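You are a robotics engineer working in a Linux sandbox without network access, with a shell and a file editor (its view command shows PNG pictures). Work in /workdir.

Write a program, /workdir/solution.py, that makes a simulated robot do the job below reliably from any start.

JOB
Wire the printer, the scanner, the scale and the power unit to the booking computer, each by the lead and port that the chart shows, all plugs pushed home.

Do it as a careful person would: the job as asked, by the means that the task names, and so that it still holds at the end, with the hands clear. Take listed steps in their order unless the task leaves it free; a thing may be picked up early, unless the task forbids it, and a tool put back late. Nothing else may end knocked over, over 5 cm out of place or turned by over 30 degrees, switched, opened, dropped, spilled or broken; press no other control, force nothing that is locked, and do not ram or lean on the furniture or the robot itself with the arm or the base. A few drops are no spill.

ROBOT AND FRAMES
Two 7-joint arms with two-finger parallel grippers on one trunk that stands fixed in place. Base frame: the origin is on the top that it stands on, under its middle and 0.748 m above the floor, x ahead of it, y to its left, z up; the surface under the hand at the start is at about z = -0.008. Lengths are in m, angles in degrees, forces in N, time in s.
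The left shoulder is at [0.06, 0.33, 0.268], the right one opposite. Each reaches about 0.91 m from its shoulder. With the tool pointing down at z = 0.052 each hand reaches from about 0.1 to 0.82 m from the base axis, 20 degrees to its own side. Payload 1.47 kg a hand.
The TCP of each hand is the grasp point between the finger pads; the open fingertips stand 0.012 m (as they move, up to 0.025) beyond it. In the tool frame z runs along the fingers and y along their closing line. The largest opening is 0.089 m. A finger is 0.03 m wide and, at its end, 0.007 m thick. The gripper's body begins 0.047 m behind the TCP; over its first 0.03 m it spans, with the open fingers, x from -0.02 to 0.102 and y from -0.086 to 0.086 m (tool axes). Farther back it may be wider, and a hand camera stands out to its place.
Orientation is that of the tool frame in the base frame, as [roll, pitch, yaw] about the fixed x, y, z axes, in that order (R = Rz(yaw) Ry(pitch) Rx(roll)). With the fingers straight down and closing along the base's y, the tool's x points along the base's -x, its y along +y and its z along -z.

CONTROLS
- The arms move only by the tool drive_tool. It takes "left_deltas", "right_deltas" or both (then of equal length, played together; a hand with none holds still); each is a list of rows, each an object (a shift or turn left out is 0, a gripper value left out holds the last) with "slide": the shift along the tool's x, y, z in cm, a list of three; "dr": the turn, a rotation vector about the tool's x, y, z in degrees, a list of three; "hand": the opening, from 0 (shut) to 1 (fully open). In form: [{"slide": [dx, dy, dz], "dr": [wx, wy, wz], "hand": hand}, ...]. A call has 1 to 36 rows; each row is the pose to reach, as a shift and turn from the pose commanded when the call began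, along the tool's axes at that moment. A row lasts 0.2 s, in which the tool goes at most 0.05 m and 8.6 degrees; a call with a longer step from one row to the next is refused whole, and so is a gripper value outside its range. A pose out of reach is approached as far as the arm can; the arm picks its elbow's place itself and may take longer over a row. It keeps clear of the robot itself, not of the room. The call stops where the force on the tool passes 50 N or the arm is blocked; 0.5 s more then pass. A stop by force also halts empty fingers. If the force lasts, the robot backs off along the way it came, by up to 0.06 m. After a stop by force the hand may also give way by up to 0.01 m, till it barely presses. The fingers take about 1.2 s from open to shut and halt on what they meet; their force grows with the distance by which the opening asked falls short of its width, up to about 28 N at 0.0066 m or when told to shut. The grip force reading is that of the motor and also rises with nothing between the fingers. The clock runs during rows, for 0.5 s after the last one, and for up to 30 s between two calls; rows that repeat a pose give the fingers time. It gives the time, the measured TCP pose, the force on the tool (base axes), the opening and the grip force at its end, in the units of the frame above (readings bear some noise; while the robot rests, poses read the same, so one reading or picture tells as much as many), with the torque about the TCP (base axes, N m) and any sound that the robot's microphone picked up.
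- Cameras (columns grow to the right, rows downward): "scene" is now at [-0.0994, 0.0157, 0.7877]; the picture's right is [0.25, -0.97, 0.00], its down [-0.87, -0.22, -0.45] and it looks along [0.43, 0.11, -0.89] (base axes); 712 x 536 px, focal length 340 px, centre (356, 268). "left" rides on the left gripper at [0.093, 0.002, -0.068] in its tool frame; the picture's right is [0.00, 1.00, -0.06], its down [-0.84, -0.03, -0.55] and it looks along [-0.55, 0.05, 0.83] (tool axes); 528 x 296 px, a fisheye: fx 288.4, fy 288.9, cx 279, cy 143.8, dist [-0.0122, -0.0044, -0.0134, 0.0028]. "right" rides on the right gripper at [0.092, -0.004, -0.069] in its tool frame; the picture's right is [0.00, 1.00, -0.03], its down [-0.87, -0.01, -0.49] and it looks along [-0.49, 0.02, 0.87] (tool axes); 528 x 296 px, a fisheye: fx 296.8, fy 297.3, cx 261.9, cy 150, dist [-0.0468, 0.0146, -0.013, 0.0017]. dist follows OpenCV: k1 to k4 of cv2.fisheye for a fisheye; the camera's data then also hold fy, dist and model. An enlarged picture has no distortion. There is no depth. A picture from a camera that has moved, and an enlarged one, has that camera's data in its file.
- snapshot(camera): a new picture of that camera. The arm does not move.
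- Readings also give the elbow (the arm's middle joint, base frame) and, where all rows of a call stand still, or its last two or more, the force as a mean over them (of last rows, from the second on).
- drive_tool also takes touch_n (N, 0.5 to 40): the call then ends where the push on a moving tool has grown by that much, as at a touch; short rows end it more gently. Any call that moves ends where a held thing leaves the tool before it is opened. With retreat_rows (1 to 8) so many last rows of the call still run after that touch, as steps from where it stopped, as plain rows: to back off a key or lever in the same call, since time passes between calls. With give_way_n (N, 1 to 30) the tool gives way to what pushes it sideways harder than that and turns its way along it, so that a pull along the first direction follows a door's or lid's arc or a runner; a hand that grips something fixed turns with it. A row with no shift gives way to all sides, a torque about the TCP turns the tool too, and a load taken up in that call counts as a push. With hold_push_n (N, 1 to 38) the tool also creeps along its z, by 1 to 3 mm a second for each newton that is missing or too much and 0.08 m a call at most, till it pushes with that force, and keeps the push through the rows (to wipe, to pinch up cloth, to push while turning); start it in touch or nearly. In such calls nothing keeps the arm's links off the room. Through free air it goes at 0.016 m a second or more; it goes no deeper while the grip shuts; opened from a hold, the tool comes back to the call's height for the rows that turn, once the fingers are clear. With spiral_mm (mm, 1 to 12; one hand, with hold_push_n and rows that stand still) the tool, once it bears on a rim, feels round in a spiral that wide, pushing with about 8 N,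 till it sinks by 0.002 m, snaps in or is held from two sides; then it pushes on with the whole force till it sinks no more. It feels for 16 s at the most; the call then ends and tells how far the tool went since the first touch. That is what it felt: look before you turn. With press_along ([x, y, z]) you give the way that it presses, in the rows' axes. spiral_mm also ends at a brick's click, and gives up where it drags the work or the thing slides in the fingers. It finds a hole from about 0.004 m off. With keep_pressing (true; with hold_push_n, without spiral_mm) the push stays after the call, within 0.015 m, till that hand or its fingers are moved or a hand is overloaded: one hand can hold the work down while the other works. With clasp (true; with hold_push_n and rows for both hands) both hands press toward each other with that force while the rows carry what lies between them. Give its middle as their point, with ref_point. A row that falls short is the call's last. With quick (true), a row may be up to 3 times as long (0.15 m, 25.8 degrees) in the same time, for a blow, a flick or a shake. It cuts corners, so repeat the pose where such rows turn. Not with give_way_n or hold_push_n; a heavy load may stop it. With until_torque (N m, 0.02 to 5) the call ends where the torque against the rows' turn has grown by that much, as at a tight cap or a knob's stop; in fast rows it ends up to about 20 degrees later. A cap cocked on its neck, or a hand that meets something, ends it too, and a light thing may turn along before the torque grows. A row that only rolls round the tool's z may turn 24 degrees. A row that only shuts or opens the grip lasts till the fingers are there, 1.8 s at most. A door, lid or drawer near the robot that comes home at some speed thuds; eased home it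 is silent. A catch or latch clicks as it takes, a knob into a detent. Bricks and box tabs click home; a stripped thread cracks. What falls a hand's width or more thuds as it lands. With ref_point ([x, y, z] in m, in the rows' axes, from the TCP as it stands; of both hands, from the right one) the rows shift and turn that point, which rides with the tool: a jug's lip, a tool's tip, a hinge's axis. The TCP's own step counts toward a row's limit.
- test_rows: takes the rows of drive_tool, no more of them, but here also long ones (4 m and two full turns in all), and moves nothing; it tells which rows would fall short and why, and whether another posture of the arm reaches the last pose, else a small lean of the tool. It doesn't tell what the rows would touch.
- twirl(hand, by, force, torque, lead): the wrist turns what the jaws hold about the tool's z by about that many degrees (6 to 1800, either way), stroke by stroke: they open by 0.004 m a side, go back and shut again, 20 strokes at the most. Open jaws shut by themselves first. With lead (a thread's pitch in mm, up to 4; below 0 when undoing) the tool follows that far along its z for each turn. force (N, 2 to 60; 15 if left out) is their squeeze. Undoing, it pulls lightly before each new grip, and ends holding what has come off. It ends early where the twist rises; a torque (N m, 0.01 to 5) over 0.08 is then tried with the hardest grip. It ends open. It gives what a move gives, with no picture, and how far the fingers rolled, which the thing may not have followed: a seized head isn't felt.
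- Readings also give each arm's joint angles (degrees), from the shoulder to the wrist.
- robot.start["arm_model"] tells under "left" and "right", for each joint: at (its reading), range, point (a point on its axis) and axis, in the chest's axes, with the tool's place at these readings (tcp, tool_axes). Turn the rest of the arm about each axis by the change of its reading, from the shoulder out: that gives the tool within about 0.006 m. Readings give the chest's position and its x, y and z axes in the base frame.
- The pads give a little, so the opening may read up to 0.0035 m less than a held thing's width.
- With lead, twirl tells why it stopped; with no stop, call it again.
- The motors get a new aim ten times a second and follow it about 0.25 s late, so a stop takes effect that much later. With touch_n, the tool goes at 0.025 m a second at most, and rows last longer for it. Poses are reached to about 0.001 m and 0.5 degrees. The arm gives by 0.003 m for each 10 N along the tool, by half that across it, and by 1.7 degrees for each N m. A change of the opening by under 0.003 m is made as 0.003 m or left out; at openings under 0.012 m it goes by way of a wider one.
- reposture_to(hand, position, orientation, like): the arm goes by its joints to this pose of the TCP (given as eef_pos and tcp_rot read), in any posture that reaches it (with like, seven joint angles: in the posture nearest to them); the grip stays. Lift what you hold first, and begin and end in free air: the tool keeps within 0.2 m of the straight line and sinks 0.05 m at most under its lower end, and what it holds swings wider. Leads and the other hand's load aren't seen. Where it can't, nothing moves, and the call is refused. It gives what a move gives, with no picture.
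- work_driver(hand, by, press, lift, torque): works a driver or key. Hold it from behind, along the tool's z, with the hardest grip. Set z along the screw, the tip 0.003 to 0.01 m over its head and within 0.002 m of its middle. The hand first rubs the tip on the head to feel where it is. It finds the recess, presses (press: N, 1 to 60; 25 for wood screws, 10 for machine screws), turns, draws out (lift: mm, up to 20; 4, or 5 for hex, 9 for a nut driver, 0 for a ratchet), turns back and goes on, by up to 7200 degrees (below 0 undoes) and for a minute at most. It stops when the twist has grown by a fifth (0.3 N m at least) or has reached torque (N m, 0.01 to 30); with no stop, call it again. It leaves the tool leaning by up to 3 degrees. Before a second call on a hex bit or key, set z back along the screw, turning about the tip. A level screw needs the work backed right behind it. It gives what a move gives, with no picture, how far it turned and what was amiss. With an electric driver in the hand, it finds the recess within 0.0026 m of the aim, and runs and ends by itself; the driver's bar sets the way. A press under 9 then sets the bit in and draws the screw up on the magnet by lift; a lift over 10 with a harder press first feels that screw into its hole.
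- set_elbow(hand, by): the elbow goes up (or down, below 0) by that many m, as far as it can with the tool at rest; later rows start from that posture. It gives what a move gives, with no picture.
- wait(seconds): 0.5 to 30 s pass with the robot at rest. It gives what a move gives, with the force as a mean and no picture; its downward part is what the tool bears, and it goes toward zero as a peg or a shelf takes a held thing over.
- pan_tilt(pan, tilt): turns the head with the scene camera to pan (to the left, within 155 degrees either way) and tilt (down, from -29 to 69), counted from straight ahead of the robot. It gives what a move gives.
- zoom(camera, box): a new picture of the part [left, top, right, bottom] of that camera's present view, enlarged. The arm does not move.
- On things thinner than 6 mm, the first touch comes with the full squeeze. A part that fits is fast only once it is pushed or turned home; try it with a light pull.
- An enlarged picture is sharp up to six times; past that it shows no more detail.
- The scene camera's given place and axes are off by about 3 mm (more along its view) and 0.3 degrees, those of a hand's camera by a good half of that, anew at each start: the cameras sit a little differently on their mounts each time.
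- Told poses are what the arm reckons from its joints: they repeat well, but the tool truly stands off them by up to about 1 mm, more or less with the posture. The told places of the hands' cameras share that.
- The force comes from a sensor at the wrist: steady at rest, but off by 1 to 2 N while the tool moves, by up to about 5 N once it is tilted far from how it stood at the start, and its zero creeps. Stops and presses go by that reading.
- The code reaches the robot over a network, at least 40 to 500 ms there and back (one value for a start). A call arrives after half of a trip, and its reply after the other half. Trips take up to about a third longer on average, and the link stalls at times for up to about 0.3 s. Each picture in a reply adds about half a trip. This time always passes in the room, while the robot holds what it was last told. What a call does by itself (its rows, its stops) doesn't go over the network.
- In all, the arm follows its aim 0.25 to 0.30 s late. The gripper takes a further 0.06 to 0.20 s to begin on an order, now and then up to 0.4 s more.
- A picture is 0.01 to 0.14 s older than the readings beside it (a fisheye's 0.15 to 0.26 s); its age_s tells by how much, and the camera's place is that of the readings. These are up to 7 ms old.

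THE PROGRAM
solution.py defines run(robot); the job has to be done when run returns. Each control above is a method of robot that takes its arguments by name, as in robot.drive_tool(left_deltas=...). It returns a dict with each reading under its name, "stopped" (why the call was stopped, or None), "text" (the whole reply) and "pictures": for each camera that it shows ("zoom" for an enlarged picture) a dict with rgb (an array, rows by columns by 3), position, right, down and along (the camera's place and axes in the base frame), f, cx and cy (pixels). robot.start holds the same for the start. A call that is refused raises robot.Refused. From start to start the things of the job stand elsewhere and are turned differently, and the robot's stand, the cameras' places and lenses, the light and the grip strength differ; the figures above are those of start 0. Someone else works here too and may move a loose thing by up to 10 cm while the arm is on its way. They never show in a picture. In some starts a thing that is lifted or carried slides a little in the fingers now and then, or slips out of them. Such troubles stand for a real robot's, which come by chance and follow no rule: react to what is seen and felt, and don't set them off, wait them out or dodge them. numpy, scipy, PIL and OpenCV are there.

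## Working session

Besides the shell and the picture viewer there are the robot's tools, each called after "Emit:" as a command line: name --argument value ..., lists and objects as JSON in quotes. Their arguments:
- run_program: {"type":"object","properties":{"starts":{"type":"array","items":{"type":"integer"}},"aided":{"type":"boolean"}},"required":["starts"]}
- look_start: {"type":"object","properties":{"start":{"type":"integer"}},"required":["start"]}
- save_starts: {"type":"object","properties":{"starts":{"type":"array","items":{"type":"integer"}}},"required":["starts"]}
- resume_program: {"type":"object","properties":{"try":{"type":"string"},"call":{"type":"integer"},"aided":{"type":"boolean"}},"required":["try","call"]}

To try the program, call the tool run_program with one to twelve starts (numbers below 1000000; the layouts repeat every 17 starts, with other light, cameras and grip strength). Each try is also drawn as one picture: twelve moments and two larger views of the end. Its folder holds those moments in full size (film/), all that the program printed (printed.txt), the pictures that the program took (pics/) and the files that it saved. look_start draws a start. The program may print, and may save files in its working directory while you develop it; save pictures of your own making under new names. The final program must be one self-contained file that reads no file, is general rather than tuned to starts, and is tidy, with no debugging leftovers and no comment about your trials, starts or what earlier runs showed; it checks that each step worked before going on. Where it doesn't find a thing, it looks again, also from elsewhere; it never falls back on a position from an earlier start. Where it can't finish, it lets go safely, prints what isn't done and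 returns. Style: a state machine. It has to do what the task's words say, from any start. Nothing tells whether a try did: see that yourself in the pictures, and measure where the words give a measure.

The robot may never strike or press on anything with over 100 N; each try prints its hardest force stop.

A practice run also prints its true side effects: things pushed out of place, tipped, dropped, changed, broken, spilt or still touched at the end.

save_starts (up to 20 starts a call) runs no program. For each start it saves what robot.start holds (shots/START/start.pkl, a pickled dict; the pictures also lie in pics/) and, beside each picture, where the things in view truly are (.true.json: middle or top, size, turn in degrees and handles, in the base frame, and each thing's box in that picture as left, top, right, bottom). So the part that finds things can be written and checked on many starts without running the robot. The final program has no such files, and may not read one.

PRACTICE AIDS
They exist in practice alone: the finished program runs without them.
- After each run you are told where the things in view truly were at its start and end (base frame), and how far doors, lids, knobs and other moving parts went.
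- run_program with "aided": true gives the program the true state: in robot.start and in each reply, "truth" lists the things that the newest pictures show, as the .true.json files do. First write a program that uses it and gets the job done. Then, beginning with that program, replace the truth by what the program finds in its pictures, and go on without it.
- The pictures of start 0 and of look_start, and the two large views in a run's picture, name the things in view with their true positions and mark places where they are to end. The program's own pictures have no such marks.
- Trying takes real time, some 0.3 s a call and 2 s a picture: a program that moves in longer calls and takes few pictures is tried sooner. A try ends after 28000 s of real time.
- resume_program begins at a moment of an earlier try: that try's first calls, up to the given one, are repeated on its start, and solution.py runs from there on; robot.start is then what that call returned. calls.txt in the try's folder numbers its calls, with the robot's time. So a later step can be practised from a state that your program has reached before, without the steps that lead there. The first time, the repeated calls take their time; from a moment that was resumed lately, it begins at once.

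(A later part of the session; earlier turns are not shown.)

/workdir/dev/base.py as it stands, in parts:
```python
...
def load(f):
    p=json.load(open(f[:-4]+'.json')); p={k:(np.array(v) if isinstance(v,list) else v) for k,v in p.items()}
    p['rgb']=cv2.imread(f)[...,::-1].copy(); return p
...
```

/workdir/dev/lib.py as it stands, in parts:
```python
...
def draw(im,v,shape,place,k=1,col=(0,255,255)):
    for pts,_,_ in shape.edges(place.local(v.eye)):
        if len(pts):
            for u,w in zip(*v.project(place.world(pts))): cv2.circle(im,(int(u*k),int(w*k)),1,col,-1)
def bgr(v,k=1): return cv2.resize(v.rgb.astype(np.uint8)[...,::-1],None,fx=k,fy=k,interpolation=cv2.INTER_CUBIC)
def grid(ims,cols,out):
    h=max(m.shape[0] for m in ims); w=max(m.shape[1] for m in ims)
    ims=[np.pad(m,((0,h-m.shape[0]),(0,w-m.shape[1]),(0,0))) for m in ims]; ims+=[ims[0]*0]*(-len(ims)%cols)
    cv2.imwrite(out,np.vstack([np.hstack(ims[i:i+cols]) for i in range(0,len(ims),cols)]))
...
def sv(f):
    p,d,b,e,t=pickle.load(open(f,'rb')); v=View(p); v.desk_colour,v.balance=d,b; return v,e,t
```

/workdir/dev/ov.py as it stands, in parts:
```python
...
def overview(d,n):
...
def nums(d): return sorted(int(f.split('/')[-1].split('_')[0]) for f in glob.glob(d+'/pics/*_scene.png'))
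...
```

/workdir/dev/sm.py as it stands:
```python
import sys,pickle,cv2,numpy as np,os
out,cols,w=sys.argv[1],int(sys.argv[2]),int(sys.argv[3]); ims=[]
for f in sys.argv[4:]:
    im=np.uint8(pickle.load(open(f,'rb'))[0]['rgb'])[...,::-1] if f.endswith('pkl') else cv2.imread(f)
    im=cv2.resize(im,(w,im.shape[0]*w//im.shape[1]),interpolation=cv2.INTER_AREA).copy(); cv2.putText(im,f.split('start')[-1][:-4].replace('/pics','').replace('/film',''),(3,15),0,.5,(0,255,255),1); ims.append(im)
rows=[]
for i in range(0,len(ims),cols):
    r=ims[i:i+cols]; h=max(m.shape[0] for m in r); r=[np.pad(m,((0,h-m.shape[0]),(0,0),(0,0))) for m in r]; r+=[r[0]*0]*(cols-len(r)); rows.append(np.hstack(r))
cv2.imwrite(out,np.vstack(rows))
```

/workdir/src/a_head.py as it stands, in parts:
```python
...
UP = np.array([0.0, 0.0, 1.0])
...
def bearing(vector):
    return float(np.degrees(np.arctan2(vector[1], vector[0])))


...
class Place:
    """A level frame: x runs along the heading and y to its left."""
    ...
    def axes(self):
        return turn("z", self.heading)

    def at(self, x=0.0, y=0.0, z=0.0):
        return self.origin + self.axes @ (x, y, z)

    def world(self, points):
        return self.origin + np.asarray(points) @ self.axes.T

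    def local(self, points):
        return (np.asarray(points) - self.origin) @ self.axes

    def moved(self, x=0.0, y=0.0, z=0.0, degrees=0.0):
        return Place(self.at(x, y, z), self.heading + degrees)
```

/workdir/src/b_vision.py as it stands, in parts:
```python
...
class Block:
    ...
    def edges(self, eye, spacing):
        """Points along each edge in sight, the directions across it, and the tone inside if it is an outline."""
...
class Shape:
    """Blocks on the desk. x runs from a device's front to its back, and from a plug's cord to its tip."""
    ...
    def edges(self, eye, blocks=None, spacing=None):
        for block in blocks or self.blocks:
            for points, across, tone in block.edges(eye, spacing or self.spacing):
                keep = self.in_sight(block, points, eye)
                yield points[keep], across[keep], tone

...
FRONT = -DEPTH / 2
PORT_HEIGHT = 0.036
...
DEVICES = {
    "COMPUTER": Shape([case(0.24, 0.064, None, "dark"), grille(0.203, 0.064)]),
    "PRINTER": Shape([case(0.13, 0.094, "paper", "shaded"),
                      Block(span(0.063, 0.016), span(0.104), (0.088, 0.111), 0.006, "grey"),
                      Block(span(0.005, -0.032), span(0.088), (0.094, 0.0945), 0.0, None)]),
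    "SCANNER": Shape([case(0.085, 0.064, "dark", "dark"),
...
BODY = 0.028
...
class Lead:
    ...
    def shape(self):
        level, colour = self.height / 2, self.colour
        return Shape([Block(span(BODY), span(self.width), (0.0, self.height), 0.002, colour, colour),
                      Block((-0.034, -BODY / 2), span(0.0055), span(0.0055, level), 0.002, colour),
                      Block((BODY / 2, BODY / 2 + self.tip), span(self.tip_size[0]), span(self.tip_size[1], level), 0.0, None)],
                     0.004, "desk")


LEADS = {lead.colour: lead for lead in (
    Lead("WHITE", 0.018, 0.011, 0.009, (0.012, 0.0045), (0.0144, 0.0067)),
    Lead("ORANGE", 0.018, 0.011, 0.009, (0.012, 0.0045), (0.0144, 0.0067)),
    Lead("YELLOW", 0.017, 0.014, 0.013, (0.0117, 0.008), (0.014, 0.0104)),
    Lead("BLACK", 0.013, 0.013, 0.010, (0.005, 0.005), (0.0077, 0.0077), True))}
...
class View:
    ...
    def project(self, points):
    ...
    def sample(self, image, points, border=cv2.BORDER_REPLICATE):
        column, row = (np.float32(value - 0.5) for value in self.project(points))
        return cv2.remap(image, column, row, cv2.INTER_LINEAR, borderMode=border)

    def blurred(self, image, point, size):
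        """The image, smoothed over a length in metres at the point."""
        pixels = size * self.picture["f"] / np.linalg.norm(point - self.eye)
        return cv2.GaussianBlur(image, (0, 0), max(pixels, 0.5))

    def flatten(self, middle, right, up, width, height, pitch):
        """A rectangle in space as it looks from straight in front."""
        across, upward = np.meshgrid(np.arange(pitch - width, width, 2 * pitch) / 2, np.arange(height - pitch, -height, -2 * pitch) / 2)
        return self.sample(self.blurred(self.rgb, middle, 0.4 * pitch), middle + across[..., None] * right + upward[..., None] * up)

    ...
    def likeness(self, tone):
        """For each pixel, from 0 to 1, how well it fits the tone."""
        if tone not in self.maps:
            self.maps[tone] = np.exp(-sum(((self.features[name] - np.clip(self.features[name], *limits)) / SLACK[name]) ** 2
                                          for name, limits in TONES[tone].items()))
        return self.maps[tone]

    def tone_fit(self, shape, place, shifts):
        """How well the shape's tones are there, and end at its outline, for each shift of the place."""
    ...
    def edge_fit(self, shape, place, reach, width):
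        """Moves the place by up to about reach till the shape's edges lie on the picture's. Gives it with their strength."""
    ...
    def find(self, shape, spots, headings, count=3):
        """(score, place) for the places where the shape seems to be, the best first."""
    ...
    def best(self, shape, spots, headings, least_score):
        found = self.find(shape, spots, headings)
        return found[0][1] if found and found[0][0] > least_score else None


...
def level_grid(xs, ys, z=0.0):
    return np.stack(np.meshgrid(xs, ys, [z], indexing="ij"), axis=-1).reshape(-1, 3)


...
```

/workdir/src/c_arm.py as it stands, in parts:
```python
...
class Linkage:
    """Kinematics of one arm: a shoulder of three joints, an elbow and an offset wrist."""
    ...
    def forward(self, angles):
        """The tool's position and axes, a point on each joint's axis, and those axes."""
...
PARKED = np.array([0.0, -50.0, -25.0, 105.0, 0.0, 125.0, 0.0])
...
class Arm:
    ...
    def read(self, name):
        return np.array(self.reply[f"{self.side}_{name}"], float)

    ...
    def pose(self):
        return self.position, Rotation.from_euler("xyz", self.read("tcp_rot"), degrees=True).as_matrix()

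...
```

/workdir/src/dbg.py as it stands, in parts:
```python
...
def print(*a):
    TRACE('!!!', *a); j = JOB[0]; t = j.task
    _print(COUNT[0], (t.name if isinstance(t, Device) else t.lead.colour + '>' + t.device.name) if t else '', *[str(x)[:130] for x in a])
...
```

View /workdir/tmp/a.png

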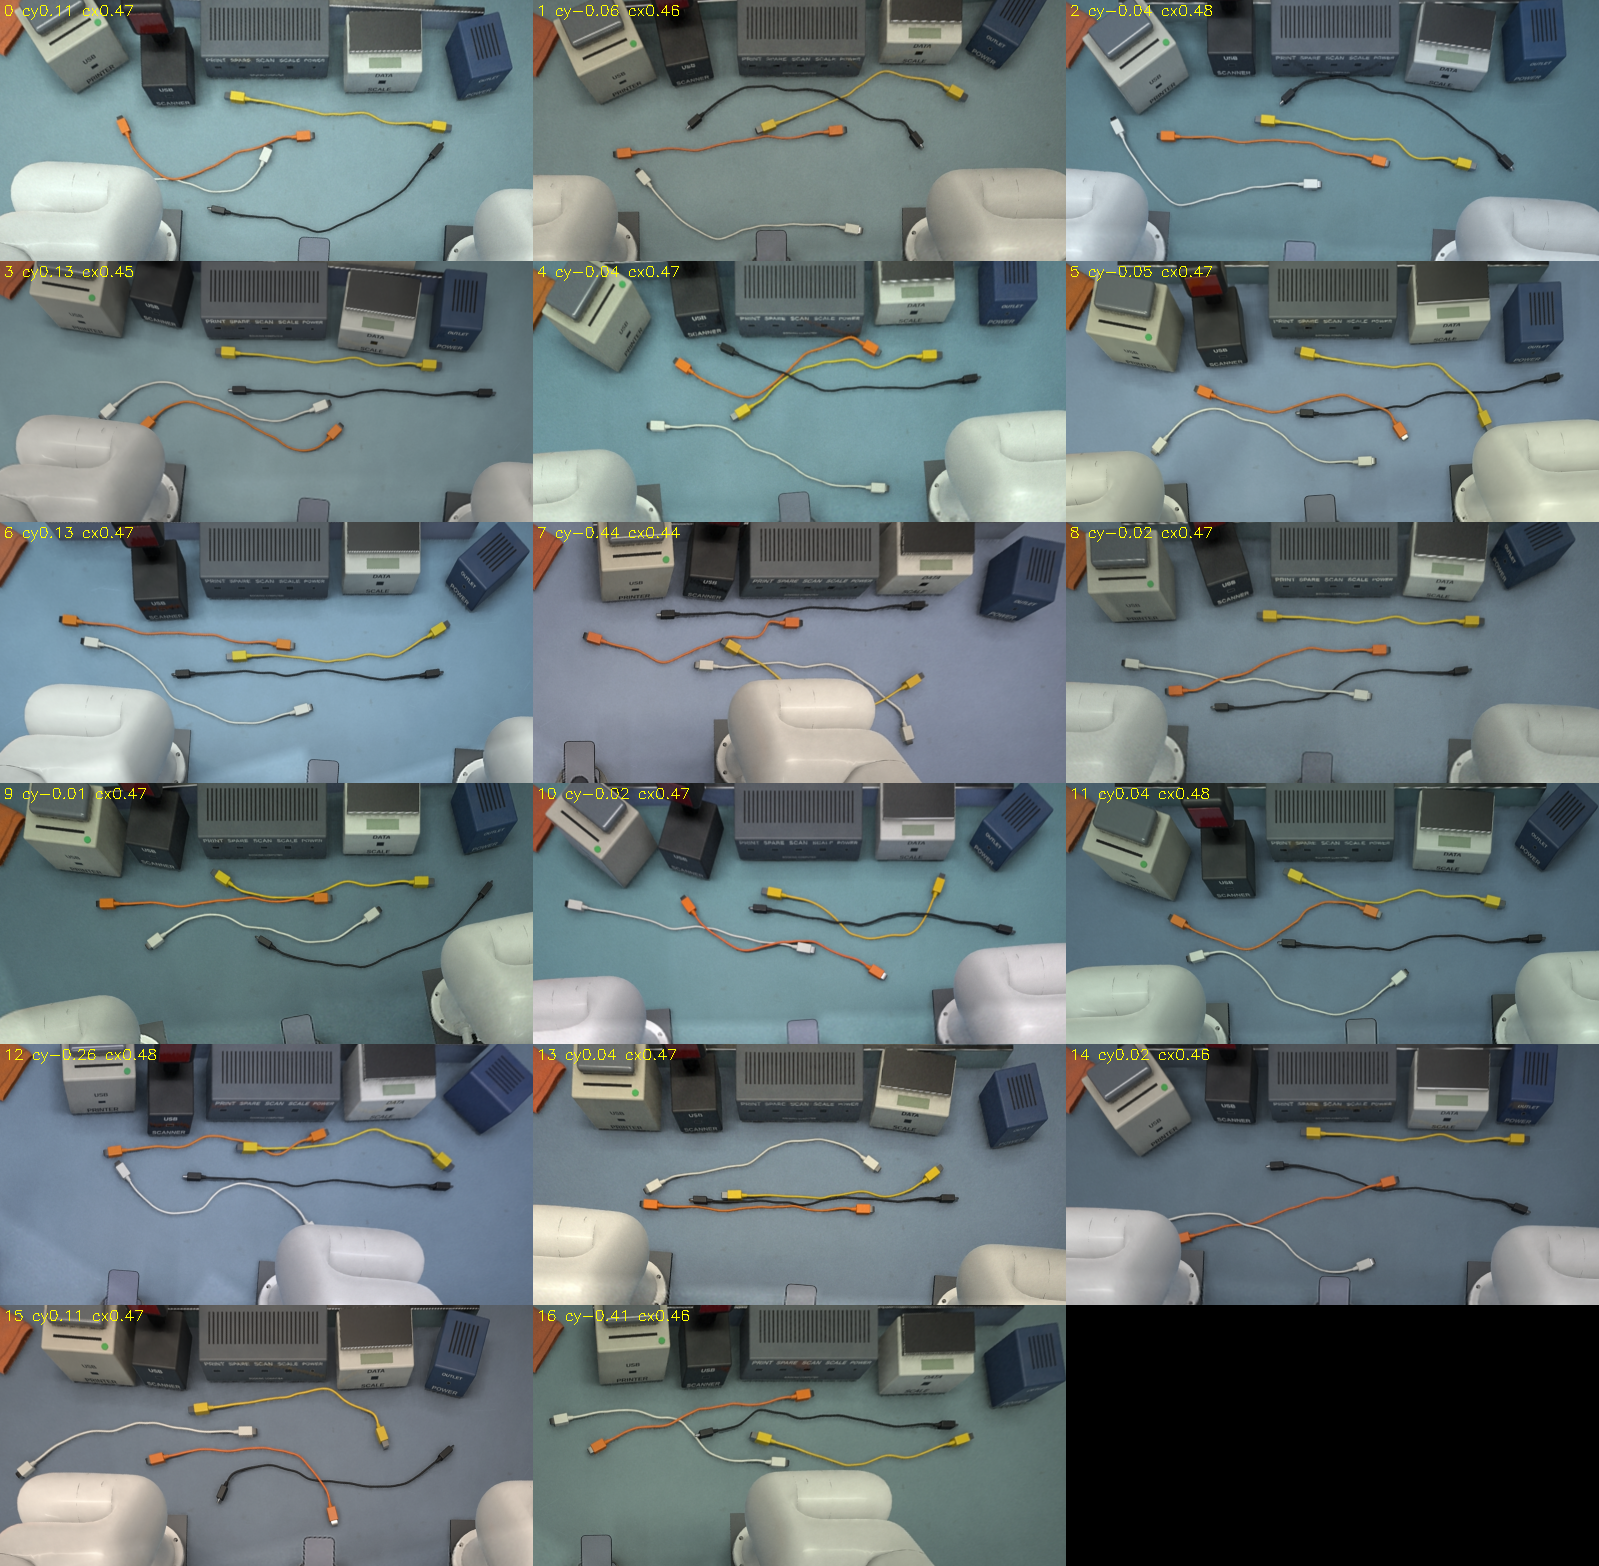

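```bash
cd /workdir; d=runs/016_start23; ls $d/*.pkl | sed 's/.*\///' | tail -22 | tr '\n' ' '; python dev/sm.py tmp/a.png 6 266 $(ls $d/*.pkl | grep -v device | awk -F/ '$3>"0788"' | head -16) $(ls $d/03[01]*_plug.pkl $d/049*held.pkl); python dev/lg.py 016 17 150 2000 | cut -c1-260
```

```text
0793_plug.pkl 0802_held.pkl 0815_aim.pkl 0835_plug.pkl 0844_held.pkl 0857_aim.pkl 0876_device.pkl 0896_device.pkl 0921_plug.pkl 0930_held.pkl 0954_device.pkl 0964_device.pkl 0984_device.pkl 1008_plug.pkl 1029_plug.pkl 1038_held.pkl 1052_aim.pkl 1175_plug.pkl 1184_held.pkl 1198_aim.pkl 1219_plug.pkl 1237_plug.pkl 
159 t250 PRINTER: L0.16 | look PRINTER [0.6 -1.2] 0.5 | press 0.2:1 4.4:21 4.3:28 | seated PRINTER [-0. 328.8 0.] 0.87 | port 0.95 [0. -0.2 -2.4] | 
179 t275 POWER UNIT: LIFT R0.0 | look POWER UNIT [0.7 2.3] -0.8 | R0.35 | look POWER UNIT [-4.1 -0.4] -0.2 | press 2.2:0 8.6:19 8.7:27 | seated POWER UNIT [-0.4 -360.4 0.] 0.87 | port 0.89 [0. 0.2 -2.8] | 
227 t341 BLACK>POWER UNIT: L0.13 | plug [-1.9 -1.1] 1.0 T[-0.9, 0.9, 6.9]), 0.3, 90) | clutter 0.0 tips 1.4 [-0.1 0.1 -0.5] | gap 0.0128 [-0.1 0. -0.6] | gap 0.0132 [-0.3 0.4 -0.8] | stands out 4.6 | port 1.0 [0. -2.2 -2.6] | push 0.5:0 1.4:6 4.1:8 5.0:11 8.0:
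285 t425 ORANGE>SCANNER: L1.54 | plug [-6.2 -0.2] 0.2 T[-0.9, 0.2, 5.9]), 1.0, 90) | clutter 0.0 tips 1.3 [0.1 0.5 -0.4] | gap 0.0181 [0.2 0.6 -0.2] | gap 0.0181 [-0.1 0.6 -0.7] | stands out 4.5 | port 1.0 [0. -0.6 -3.] | blk 0.2:11 | push 0.2:3 2.5:8 3.9:12 5
349 t515 YELLOW>SCALE: R0.32 | plug [-3.4 -1.8] 0.7 T[3.9, -1.2, 7.9]), 0.8, 90) | clutter 0.08 tips 17.2 [0.9 -0.2 2.1] | !!! fetch_plug: the fingers do not get down beside the plug | 
369 t545 YELLOW>SCALE: R0.32 | plug [-3.6 -1.7] 0.4 T[4. , -0.5, 7.9]), 0.6, 90) | clutter 0.08 tips 13.4 [0. 0. 0.1] | !!! fetch_plug: the fingers do not get down beside the plug | 
389 t575 WHITE>PRINTER: SEARCH L0.01 | L0.0 | L2.52f | plug [1.5 1.4] 1.2 T[-0.7, 0.6, 5.9]), 0.7, 90) | clutter 0.0 tips 1.4 [0.2 0.3 -0.6] | gap 0.0181 [0. 0.4 -0.7] | gap 0.0181 [-0.1 0.2 -0.9] | stands out 5.0 | port 0.99 [0. -0.2 -2.6] | push 0.5:2 1.9:8 
460 t683 BLACK>COMPUTER: L2.0f | plug [0.1 2.3] 1.0 T[0.4, 1.3, 6.9]), 0.9, 90) | clutter 0.0 tips 1.6 [0.3 0.1 -0.7] | gap 0.0128 [0.2 0.2 -0.7] | gap 0.0132 [0.3 0.4 -0.8] | stands out 4.1 | port 1.0 [0. -0.2 -2.2] | push 0.6:-0 3.7:5 6.8:7 8.0:7 [8. 0.9 0.1
529 t793 YELLOW>SCALE: R0.33 | plug [-3.8 -1.4] 1.2 T[4. , -1.5, 7.9]), 1.1, 90) | clutter 0.04 tips 13.9 [0. -0.2 1.5] | !!! fetch_plug: the fingers do not get down beside the plug | 
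549 t823 WHITE>COMPUTER: R0.1 | plug [-5.2 -1.4] 0.5 T[1.9, -1. , 5.9]), -0.2, 90) | clutter 0.17 tips 5.7 [0.3 -0.5 -0.6] | gap 0.0181 [0.1 -0.6 -0.4] | gap 0.0181 [0.1 -0.4 -0.8] | stands out 7.5 | port 0.96 [0. 2.8 -0.4] | push 0.4:2 2.2:5 2.9:10 4.3:13 5.2
609 t908 ORANGE>COMPUTER: R0.1 | plug [-4.4 -2.2] 0.1 T[1.4, -1.2, 5.9]), 0.5, 90) | clutter 0.0 tips 1.1 [0.1 -0.3 -0.4] | gap 0.0181 [0.1 -0.3 -0.4] | gap 0.0181 [0.2 -0.2 -0.8] | stands out 10.7 | port 0.51 [0. 2.8 -1.8] | push 0.6:1 2.4:6 3.5:11 4.8:15 9.0
671 t993 COMPUTER: R0.03 | look COMPUTER [-7.1 38.6] 0.2 | press -17.4:1 -17.7:30 -17.9:34 | press 2.7:1 2.9:31 2.7:36 | press -17.2:1 -17.4:30 -17.5:34 | seated COMPUTER [0. 0. 0.] 8.8 | port 0.8 [0. 6.6 1.6] | moved COMPUTER Place(origin=array([0.46508601, 0
725 t1067 COMPUTER: L0.0 | look COMPUTER [-5.8 -1.3] -0.1 | press 0.6:1 0.7:31 0.8:36 | press 1.9:1 1.8:30 1.8:34 | press 0.6:1 0.7:32 0.6:37 | seated COMPUTER [0. 0. 0.] 0.76 | port 0.83 [0. 0.4 -2.2] | moved COMPUTER Place(origin=array([0.47532194, 0.1110855
774 t1133 COMPUTER: L0.03 | look COMPUTER [-5.5 35.7] -0.2 | press 0.5:1 0.4:27 0.4:33 | press 1.5:1 1.7:30 1.7:36 | press 0.3:1 0.3:27 0.3:33 | seated COMPUTER [0. 0. 0.] 0.83 | port 0.84 [0. 0.2 -2.2] | 
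821 t1197 YELLOW>COMPUTER: DRAW R0.01 | plug [-0.8 7.5] 0.0 T[1.8, -2.2, 7.9]), 1.0, 90) | moved COMPUTER Place(origin=array([0.47525261, 0.11096225, -0.00885]), heading=0.8299457046245209) Place(origi | 
838 t1228 COMPUTER: R0.01 | look COMPUTER [-7.5 30.6] 0.1 | press -16.7:0 -17.0:31 -16.9:35 | press 3.1:0 3.1:32 3.1:36 | press -16.7:1 -17.2:30 -17.0:36 | seated COMPUTER [0. 0. 0.] 8.76 | port 0.7 [0. 7. 2.2] | moved COMPUTER Place(origin=array([0.46497146, 
892 t1298 COMPUTER: L0.0 | look COMPUTER [-5.7 -1.2] -0.1 | press 0.8:1 0.7:31 0.5:37 | press 1.7:1 1.7:31 1.6:35 | press 0.7:1 0.7:27 0.6:34 | seated COMPUTER [0. 0. 0.] 0.8 | port 0.85 [0. -0.2 -2.6] | 
940 t1366 YELLOW>COMPUTER: L0.01 | plug [-0.3 3.5] 0.6 T[1.6, 1.5, 7.9]), 1.2, 90) | clutter 0.0 tips 1.6 [0.6 -0.1 -0.5] | gap 0.0172 [0.7 0. -0.4] | gap 0.0172 [0.2 0.3 -0.6] | stands out 4.5 | port 1.0 [0. -0.2 -2.8] | push 0.2:0 3.3:5 6.6:6 7.6:11 8.8:17 9
999 t1447 BLACK>COMPUTER: L1.99f | plug [-0. 2.3] 0.7 T[0.4, 1.3, 6.9]), 1.2, 90) | clutter 0.0 tips 1.1 [0.3 0. -0.3] | gap 0.0132 [0.3 0.2 -0.4] | gap 0.0132 [0.2 0.1 -0.8] | stands out 3.8 | port 1.0 [0. -0.6 -2.2] | push 1.2:3 4.3:5 6.6:7 8.2:7 [8.2 1.4 0.
1060 t1537 YELLOW>SCALE: R0.33 | plug [-3.7 -1.7] 0.9 T[3.5, -1.1, 7.9]), 0.5, 90) | clutter 0.0 tips 13.0 [1.5 -0.4 -0.4] | !!! fetch_plug: the fingers do not get down beside the plug | 
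1080 t1563 YELLOW>SCALE: R0.34 | plug [-3.7 -1.5] 0.4 T[4.5, -1. , 7.9]), 0.4, 90) | clutter 0.0 tips 1.4 [1.4 -0.4 -1.] | gap 0.0172 [1.2 -0.6 -0.7] | gap 0.0172 [1.5 -0.5 -1.2] | stands out 7.2 | port 0.93 [0. 0.4 0.2] | push 1.2:-0 3.5:5 7.2:6 8.2:12 9.5:18
```

View /workdir/tmp/a.png

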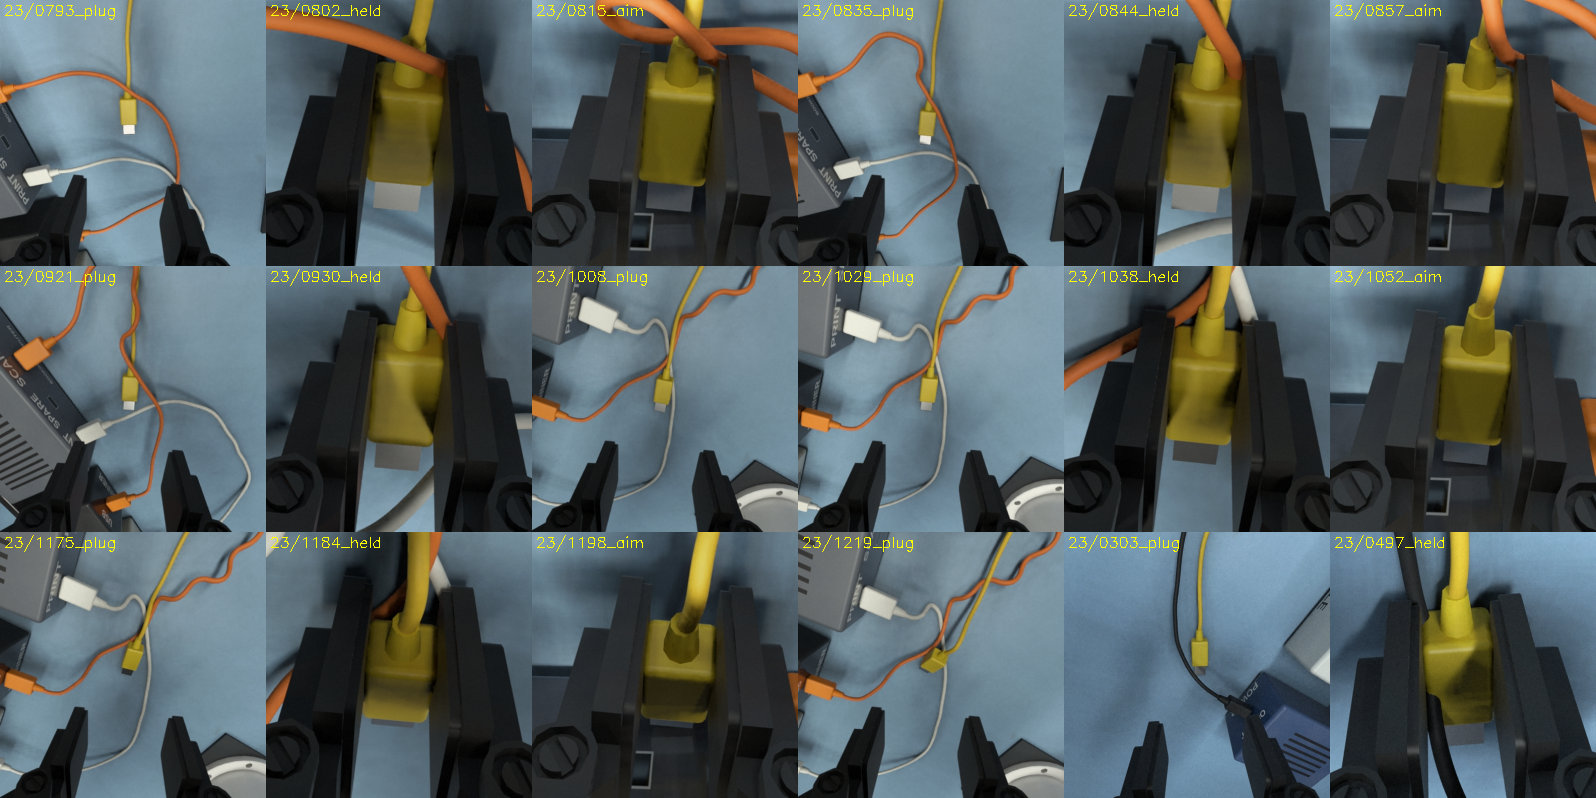

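```bash
cd /workdir; d=runs/016_start17; ls $d/*plug.pkl | sed 's/.*\///' | tr '\n' ' '; cat > tmp/t21.py <<'EOF'
import sys; sys.path.insert(0,'dev')
from lib import *
ims=[]
for f in sys.argv[1:]:
    v,e,t=sv(f); lead=LEADS[e[0]]; p=Place(e[1],e[2])
    p=v.find(lead.shape(),p.world(level_grid(np.arange(-.02,.02,.003),np.arange(-.02,.02,.003))),[p.heading])[0][1]
    im=bgr(v); draw(im,v,lead.shape(),p)
    for s in(1,-1):
        for z in (0.002,0.014):
            pts=p.world([(-.0205,s*lead.opening/2,z),(.0095,s*lead.opening/2,z),(.0095,s*(lead.opening/2+.007),z),(-.0205,s*(lead.opening/2+.007),z)])
            cv2.polylines(im,[np.int32(np.c_[v.project(pts)])],True,(255,0,255))
    c=np.int32(v.project(p.origin)); ims.append(im[max(c[1]-160,0):c[1]+160,c[0]-160:c[0]+160])
grid(ims,5,'tmp/a.png')
EOF
python tmp/t21.py $d/03[5-9]*plug.pkl $d/053*plug.pkl $d/10[6-9]*plug.pkl; sed -n 374,388p $d/calls.txt | tr '\n' ';'
```

```text
0232_plug.pkl 0290_plug.pkl 0354_plug.pkl 0374_plug.pkl 0406_plug.pkl 0469_plug.pkl 0534_plug.pkl 0554_plug.pkl 0614_plug.pkl 0826_plug.pkl 0945_plug.pkl 1008_plug.pkl 1065_plug.pkl 1085_plug.pkl 374 557.2 s zoom;375 559.0 s drive_tool;376 560.3 s drive_tool;377 562.7 s drive_tool;378 563.9 s drive_tool;379 565.1 s drive_tool;380 566.3 s drive_tool;381 568.2 s drive_tool;382 570.0 s drive_tool;383 571.0 s drive_tool;384 573.2 s drive_tool;385 575.4 s reposture_to;386 575.5 s snapshot;387 575.6 s zoom;388 575.6 s zoom;
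```

View /workdir/tmp/a.png

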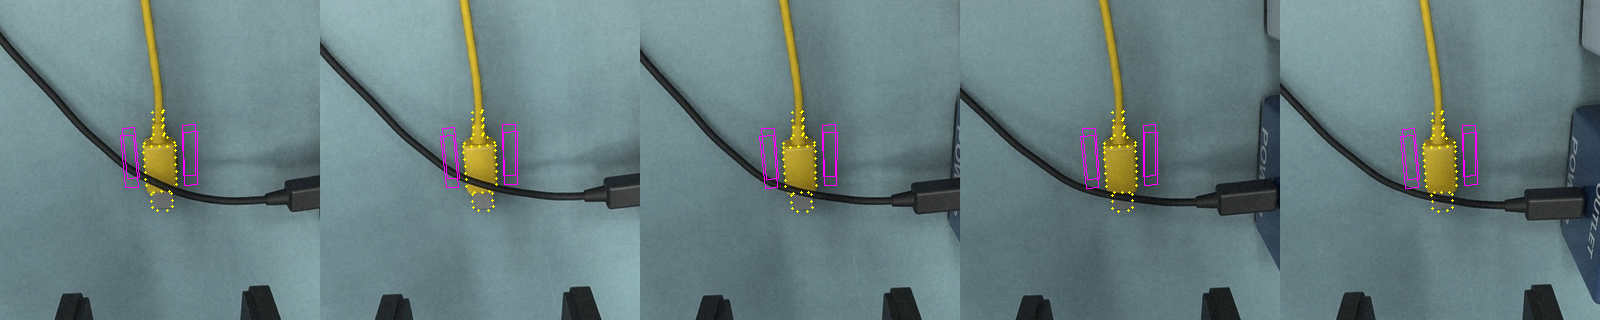

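```bash
cd /workdir; cat > tmp/t22.py <<'EOF'
import sys; sys.path.insert(0,'dev')
from ov import *
np.set_printoptions(suppress=True)
for s,ns in ((17,None),(23,None)):
    d=f'/workdir/runs/016_start{s}'; ns=nums(d)[2::3]; seen={}
    for n in ns:
        v,m=overview(d,n); z={17:-0.0088,23:-0.0039}[s]; out=f'{s} {n}: '
        for name,shape in DEVICES.items():
            if name not in seen:
                p=v.best(shape,level_grid(np.arange(0.24, 0.7, 0.01), m + np.arange(-0.75, 0.7, 0.01), z),np.arange(-12,13,12),0.15)
                seen[name]=v.edge_fit(shape,p,0.004,0.002)[0]
            p,e=v.edge_fit(shape,seen[name],0.012,0.002)
            out+=f"{name[:4]} {(seen[name].local(p.origin)[:2]*1000).round(1)} {p.heading-seen[name].heading:.1f} e{e:.2f} t{v.tone_fit(shape,p,np.zeros((1,3)))[0]:.2f} | "
        print(out)
EOF
python tmp/t22.py; python - <<'EOF'
import sys; sys.path.insert(0,'/workdir/dev')
from lib import *
exec(open('/workdir/src/c_arm.py').read())
st=pickle.load(open(glob.glob('/workdir/shots/*/start.pkl')[0],'rb'))
for side in('left','right'):
    k=Linkage(st['arm_model'][side],np.array(st['chest position']))
    for sw in(0,-60,-90):
        p,a,pts,_=k.forward(PARKED+sw*np.eye(7)[0]); print(side,sw,p.round(2),a[:,2].round(2),a[:,0].round(2),'elbow',pts[3].round(2),'wrist',pts[5].round(2))
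print(k.limits.tolist())
EOF
```

```text
17 33: COMP [ 0. -0.] -0.0 e0.47 t0.83 | PRIN [0. 0.] 0.0 e0.64 t0.84 | SCAN [0. 0.] 0.0 e0.60 t0.63 | SCAL [0. 0.] 0.0 e0.55 t0.60 | POWE [-0.  0.] -0.0 e0.57 t0.96 | 
17 390: COMP [ 5.8 -0.4] -2.6 e0.49 t0.83 | PRIN [14.2 -4.9] -7.9 e0.27 t0.48 | SCAN [9.1 6.4] -5.6 e0.23 t0.02 | SCAL [13.1 -0.9] -0.4 e0.46 t0.55 | POWE [-6.1  9.1] -8.4 e0.23 t0.18 | 
17 506: COMP [ 5.8 -0.4] -2.5 e0.49 t0.84 | PRIN [  3.5 -17.1] -1.4 e0.26 t0.56 | SCAN [15.6  6.4] -3.3 e0.25 t0.02 | SCAL [13.2 -0.9] -0.4 e0.45 t0.56 | POWE [-3.7  9.8] -10.3 e0.23 t0.18 | 
17 658: COMP [ 2.1 -0.4] -4.3 e0.49 t0.79 | PRIN [  3.8 -16.9] -1.8 e0.26 t0.56 | SCAN [15.5  6.1] -2.9 e0.25 t0.02 | SCAL [13.1 -0.9] -0.4 e0.45 t0.56 | POWE [-3.   8.4] -10.2 e0.23 t0.18 | 
17 826: COMP [ 5.6 -2.3] -2.7 e0.49 t0.75 | PRIN [  2.8 -28.8] -10.9 e0.30 t0.57 | SCAN [29.1 11.5] -7.2 e0.30 t0.02 | SCAL [13.3 -1.2] -0.5 e0.46 t0.55 | POWE [-3.5  9.9] -10.3 e0.23 t0.18 | 
17 946: COMP [ 5.8 -2.3] -2.8 e0.48 t0.76 | PRIN [  3.6 -16.9] -1.6 e0.27 t0.56 | SCAN [9.9 6.9] -6.4 e0.23 t0.02 | SCAL [13.3 -1.2] -0.5 e0.46 t0.56 | POWE [-3.8  9.9] -10.3 e0.23 t0.18 | 
17 1116: COMP [ 5.7 -2.3] -2.7 e0.48 t0.66 | PRIN [  3.6 -17. ] -1.8 e0.27 t0.57 | SCAN [14.2  7.6] -6.5 e0.24 t0.02 | SCAL [13.2 -1.2] -0.5 e0.46 t0.56 | POWE [-3.2  9.7] -10.2 e0.23 t0.18 | 
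23 34: COMP [0. 0.] 0.0 e0.48 t0.87 | PRIN [-0.1 -0.1] 0.1 e0.60 t0.72 | SCAN [0. 0.] 0.0 e0.58 t0.63 | SCAL [0. 0.] 0.0 e0.55 t0.70 | POWE [ 9.9 12.5] 1.4 e0.31 t0.55 | 
23 340: COMP [9.  0.4] 0.2 e0.50 t0.86 | PRIN [ 11.4 -17.2] 10.1 e0.22 t0.04 | SCAN [  9.2 -10.2] -3.8 e0.36 t0.02 | SCAL [ 0.6 -0.8] -0.5 e0.55 t0.70 | POWE [-10.8   4. ] 11.7 e0.21 t0.03 | 
23 488: COMP [9.  0.5] 0.2 e0.50 t0.85 | PRIN [-9.2 -7.2] 8.6 e0.14 t0.07 | SCAN [-14.6  -6.9] -5.0 e0.59 t0.63 | SCAL [ 0.7 -0.9] -0.5 e0.55 t0.70 | POWE [-9.8  4.4] 11.6 e0.22 t0.03 | 
23 612: COMP [9.  0.3] 0.2 e0.50 t0.86 | PRIN [11.  -8.4] 8.5 e0.18 t0.04 | SCAN [  9.2 -11.3] -3.4 e0.36 t0.02 | SCAL [ 0.6 -0.8] -0.5 e0.55 t0.70 | POWE [-10.    4.2] 11.7 e0.22 t0.03 | 
23 785: COMP [8.7 0.5] -0.0 e0.50 t0.81 | PRIN [11.  -8.5] 8.4 e0.18 t0.04 | SCAN [  9.2 -11. ] -3.7 e0.36 t0.02 | SCAL [ 0.6 -1. ] -0.3 e0.55 t0.68 | POWE [-9.9  4.1] 12.0 e0.22 t0.03 | 
23 928: COMP [-2.7 -5.1] 5.8 e0.49 t0.77 | PRIN [ -7.7 -26.7] 26.2 e0.30 t0.04 | SCAN [  1.5 -12.9] -10.8 e0.35 t0.07 | SCAL [ 0.7 -1.1] -0.3 e0.56 t0.67 | POWE [-8.2  4.1] 12.4 e0.22 t0.03 | 
23 1016: COMP [-2.8 -5. ] 5.8 e0.49 t0.75 | PRIN [-14.2   6.6] 2.9 e0.15 t0.06 | SCAN [  9.8 -11.2] 10.3 e0.35 t0.39 | SCAL [ 0.6 -1. ] -0.2 e0.56 t0.67 | POWE [-10.2   3.9] 12.1 e0.21 t0.03 | 
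23 1228: COMP [-2.6 -5.1] 5.7 e0.49 t0.78 | PRIN [10.9 -8.4] 8.1 e0.18 t0.04 | SCAN [  8.7 -10.8] -5.5 e0.36 t0.02 | SCAL [ 0.6 -1. ] -0.3 e0.56 t0.68 | POWE [-8.2  4.1] 12.5 e0.21 t0.03 | 
23 1303: COMP [-2.5 -5.1] 5.8 e0.49 t0.78 | PRIN [ 9.8 -8.1] 8.9 e0.18 t0.06 | SCAN [  8.8 -10.9] -5.6 e0.36 t0.02 | SCAL [ 0.7 -1. ] -0.3 e0.56 t0.68 | POWE [-10.1   4. ] 12.0 e0.22 t0.03 | 
left 0 [0.17 0.44 0.49] [ 0.05 -0.32 -0.95] [ 0.96  0.27 -0.05] elbow [-0.13  0.35  0.49] wrist [0.08 0.5  0.73]
left -60 [0.02 0.48 0.49] [ 0.3  -0.12 -0.95] [ 0.25  0.97 -0.05] elbow [-0.06  0.17  0.49] wrist [-0.08  0.43  0.73]
left -90 [-0.05  0.44  0.49] [ 0.32  0.05 -0.95] [-0.27  0.96 -0.05] elbow [0.04 0.14 0.49] wrist [-0.11  0.35  0.73]
right 0 [ 0.17 -0.44  0.49] [ 0.05  0.32 -0.95] [ 0.96 -0.27 -0.05] elbow [-0.13 -0.35  0.49] wrist [ 0.08 -0.5   0.73]
right -60 [ 0.02 -0.48  0.49] [ 0.3   0.12 -0.95] [ 0.25 -0.97 -0.05] elbow [-0.06 -0.17  0.49] wrist [-0.08 -0.43  0.73]
right -90 [-0.05 -0.44  0.49] [ 0.32 -0.05 -0.95] [-0.27 -0.96 -0.05] elbow [ 0.04 -0.14  0.49] wrist [-0.11 -0.35  0.73]
[[-175.0, 175.0], [-116.0, 118.0], [-175.0, 175.0], [-3.0, 181.0], [-175.0, 175.0], [-95.0, 178.0], [-175.0, 175.0]]
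```

```bash
cd /workdir; cat > tmp/t23.py <<'EOF'
import sys; sys.path.insert(0,'dev')
from lib import *
np.set_printoptions(suppress=True)
ims=[]
for f in sorted(glob.glob('runs/016*/*_held.pkl')):
    v,(pose,col,gh),t=sv(f); lead=LEADS[col]; shape=lead.shape()
    h=bearing(-pose[1][:,0]); p=Place(pose[0]-gh*UP,h).moved(0.0055)
    n=int(f[-13:-9]); aim=[g for g in glob.glob(f[:-13]+'*_aim.pkl') if 0<int(g[-12:-8])-n<20]
    so=np.nan
    if aim:
        e=sv(aim[0])[1]; so=(-Place(e[1],e[2]).local(e[4])[0]-lead.tip-0.015)*1e3
    im=v.flatten(p.at(z=lead.height),-p.axes[:,1],p.axes[:,0],0.026,0.075,0.00025).astype(np.uint8)[...,::-1].copy()
    # strips beside the tip: step from plug to not plug
    image=v.blurred(np.sqrt(v.rgb/v.desk_colour.mean()).astype(np.float32),p.origin,0.0003)
    pts,acr,_=zip(*shape.edges(p.local(v.eye),spacing=0.001)); pts,acr=np.vstack(pts),np.vstack(acr)
    k=np.abs(acr[:,1])<0.3; pts,acr=pts[k],acr[k]*0.0007
    xs=np.arange(-0.015,0.015,0.0002); sh=np.outer(xs,p.axes[:,0])
    st=np.linalg.norm(v.sample(image,p.world(pts+acr)+sh[:,None])-v.sample(image,p.world(pts-acr)+sh[:,None]),axis=2); st=(st/(st+.15)).mean(1)
    x=xs[st.argmax()]
    print(f[14:21],col[0],f'{4.5+x*1e3:.1f} {so:.1f} s{st.max():.2f}',end=' | ')
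    for xx in(-.014,.014): r=int((0.0375-x-xx)/.00025); cv2.line(im,(0,r),(20,r),(0,255,255))
    ims.append(im)
grid(ims,15,'tmp/a.png')
EOF
python tmp/t23.py
```

```text
17/0241 B 2.3 4.6 s0.57 | 17/0299 O -4.5 4.5 s0.53 | 17/0415 W 1.7 5.0 s0.54 | 17/0478 B 1.5 4.1 s0.46 | 17/0563 W 5.9 7.5 s0.61 | 17/0623 O 5.9 10.7 s0.53 | 17/0954 Y 1.9 4.5 s0.50 | 17/1017 B 1.7 3.8 s0.47 | 17/1094 Y 5.7 7.2 s0.59 | 23/0240 B 3.5 4.5 s0.59 | 23/0337 W 2.1 4.5 s0.44 | 23/0394 O 2.1 4.6 s0.56 | 23/0497 Y 3.7 nan s0.54 | 23/0522 O 0.5 3.6 s0.54 | 23/0575 W 3.5 5.3 s0.38 | 23/0632 B 2.5 3.9 s0.52 | 23/0687 Y 3.5 5.4 s0.58 | 23/0745 O 3.9 6.7 s0.56 | 23/0802 Y 5.3 13.6 s0.59 | 23/0844 Y 4.9 13.5 s0.55 | 23/0930 Y 2.7 nan s0.60 | 23/1038 Y 3.5 12.9 s0.47 | 23/1184 Y 0.3 15.5 s0.43 | 24/0199 Y 4.5 6.0 s0.52 | 24/0265 W 3.3 3.7 s0.56 | 24/0340 O 4.3 5.4 s0.69 | 24/0429 Y 4.5 5.3 s0.58 | 24/0493 B 4.9 5.9 s0.57 | 24/0552 O 4.3 6.8 s0.64 | 24/0776 W 3.7 4.9 s0.57 | 31/0252 B 5.9 6.4 s0.58 | 31/0400 W 5.7 6.6 s0.45 | 31/0473 B 3.9 7.1 s0.53 | 31/0540 O 6.5 5.6 s0.56 | 31/0626 Y 4.9 7.7 s0.54 | 31/0693 O 3.3 7.0 s0.64 | 31/0772 Y 3.1 2.8 s0.55 | 
```

View /workdir/tmp/a.png

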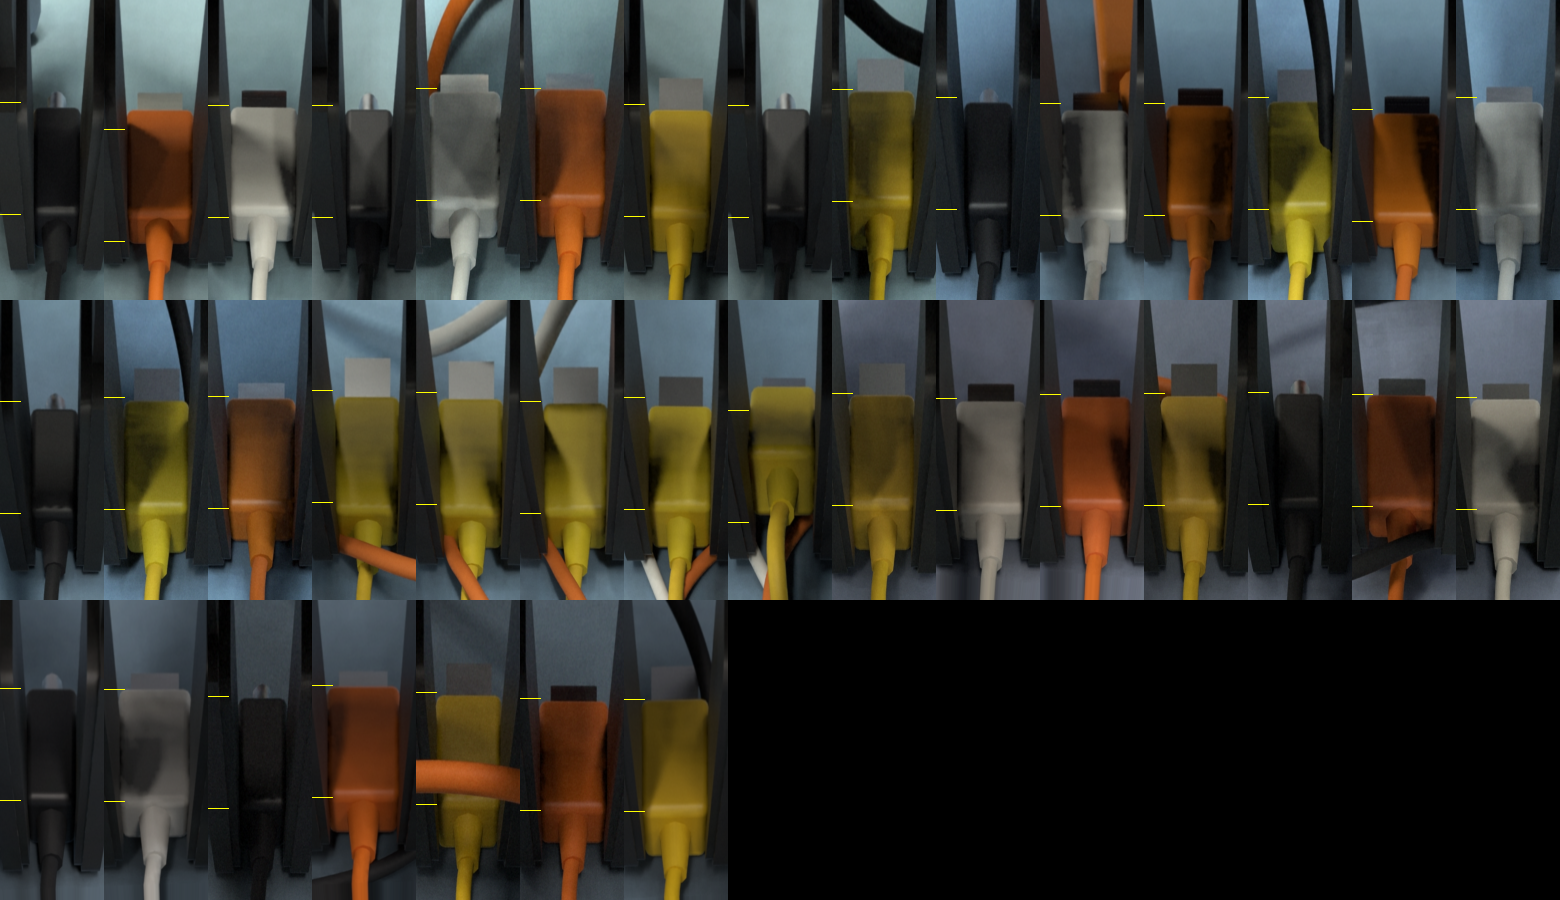

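```bash
cd /workdir; cat > tmp/t24.py <<'EOF'
import sys; sys.path.insert(0,'dev')
from ov import *
np.set_printoptions(suppress=True)
P=[('PRINTER',0,'WHITE'),('SCANNER',0,'ORANGE'),('SCALE',0,'YELLOW'),('POWER UNIT',0,'BLACK'),('COMPUTER',.092,'WHITE'),('COMPUTER',0,'ORANGE'),('COMPUTER',-.046,'YELLOW'),('COMPUTER',-.092,'BLACK')]
for s,ns,z in ((23,(263,670,843),-.0039),(24,(211,454,868),-.0015),(31,(227,504,868),-.004),(17,(None,1116),-.0088)):
    d=f'/workdir/runs/016_start{s}'; seen={}
    for n in ns:
        n=n or nums(d)[3]
        v,m=overview(d,n); out=f'{s} {n}: '
        for name,shape in DEVICES.items():
            if name not in seen:
                p=v.best(shape,level_grid(np.arange(0.24, 0.7, 0.01), m + np.arange(-0.75, 0.7, 0.01), z),np.arange(-12,13,12),0.15)
                seen[name]=v.edge_fit(shape,p,0.004,0.002)[0]
        for name,y,c in P:
            lead=LEADS[c]; p=seen[name].moved(FRONT-BODY/2,y,PORT_HEIGHT-lead.height/2)
            sh=level_grid(np.arange(-4,5)*.001,np.arange(-4,5)*.001)
            pts=p.world(level_grid(np.arange(-.03,-.006,.002),[0],lead.height*.75))
            out+=f"{c[0]}{name[0]} {v.tone_fit(Shape(lead.shape().blocks,.004),p,sh).max():.2f}/{v.sample(v.likeness(c),pts+sh[:,None]).mean(1).max():.2f}  "
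        print(out)
EOF
python tmp/t24.py
```

```text
23 263: WP 0.00/0.00  OS 0.00/0.00  YS 0.00/0.00  BP 0.03/0.29  WC 0.00/0.00  OC 0.00/0.00  YC 0.00/0.00  BC 0.03/0.34  
23 670: WP 0.76/1.00  OS 0.92/1.00  YS 0.00/0.00  BP 0.79/1.00  WC 0.89/1.00  OC 0.00/0.00  YC 0.00/0.00  BC 0.03/0.34  
23 843: WP 0.76/1.00  OS 0.89/1.00  YS 0.93/1.00  BP 0.81/1.00  WC 0.91/1.00  OC 0.97/1.00  YC 0.00/0.00  BC 0.57/0.95  
24 211: WP 0.02/0.00  OS 0.00/0.00  YS 0.00/0.00  BP 0.03/0.25  WC 0.02/0.03  OC 0.00/0.00  YC 0.00/0.00  BC 0.26/0.29  
24 454: WP 0.87/1.00  OS 0.89/1.00  YS 0.92/1.00  BP 0.03/0.24  WC 0.02/0.03  OC 0.00/0.00  YC 0.00/0.00  BC 0.26/0.29  
24 868: WP 0.88/1.00  OS 0.91/1.00  YS 0.89/1.00  BP 0.03/0.25  WC 0.73/1.00  OC 0.87/1.00  YC 0.89/1.00  BC 0.60/1.00  
31 227: WP 0.03/0.04  OS 0.00/0.00  YS 0.02/0.00  BP 0.21/0.40  WC 0.00/0.00  OC 0.00/0.00  YC 0.03/0.08  BC 0.03/0.29  
31 504: WP 0.03/0.04  OS 0.00/0.00  YS 0.02/0.00  BP 0.73/1.00  WC 0.97/1.00  OC 0.00/0.00  YC 0.03/0.08  BC 0.03/0.29  
31 868: WP 0.03/0.05  OS 0.94/1.00  YS 1.00/1.00  BP 0.73/1.00  WC 1.00/1.00  OC 0.97/1.00  YC 0.94/1.00  BC 0.50/0.99  
17 261: WP 0.01/0.00  OS 0.00/0.00  YS 0.00/0.00  BP 0.03/0.33  WC 0.00/0.00  OC 0.00/0.00  YC 0.00/0.00  BC 0.03/0.35  
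17 1116: WP 0.89/1.00  OS 0.91/1.00  YS 0.00/0.00  BP 0.76/1.00  WC 0.95/1.00  OC 0.98/1.00  YC 0.99/1.00  BC 0.60/0.93  
```

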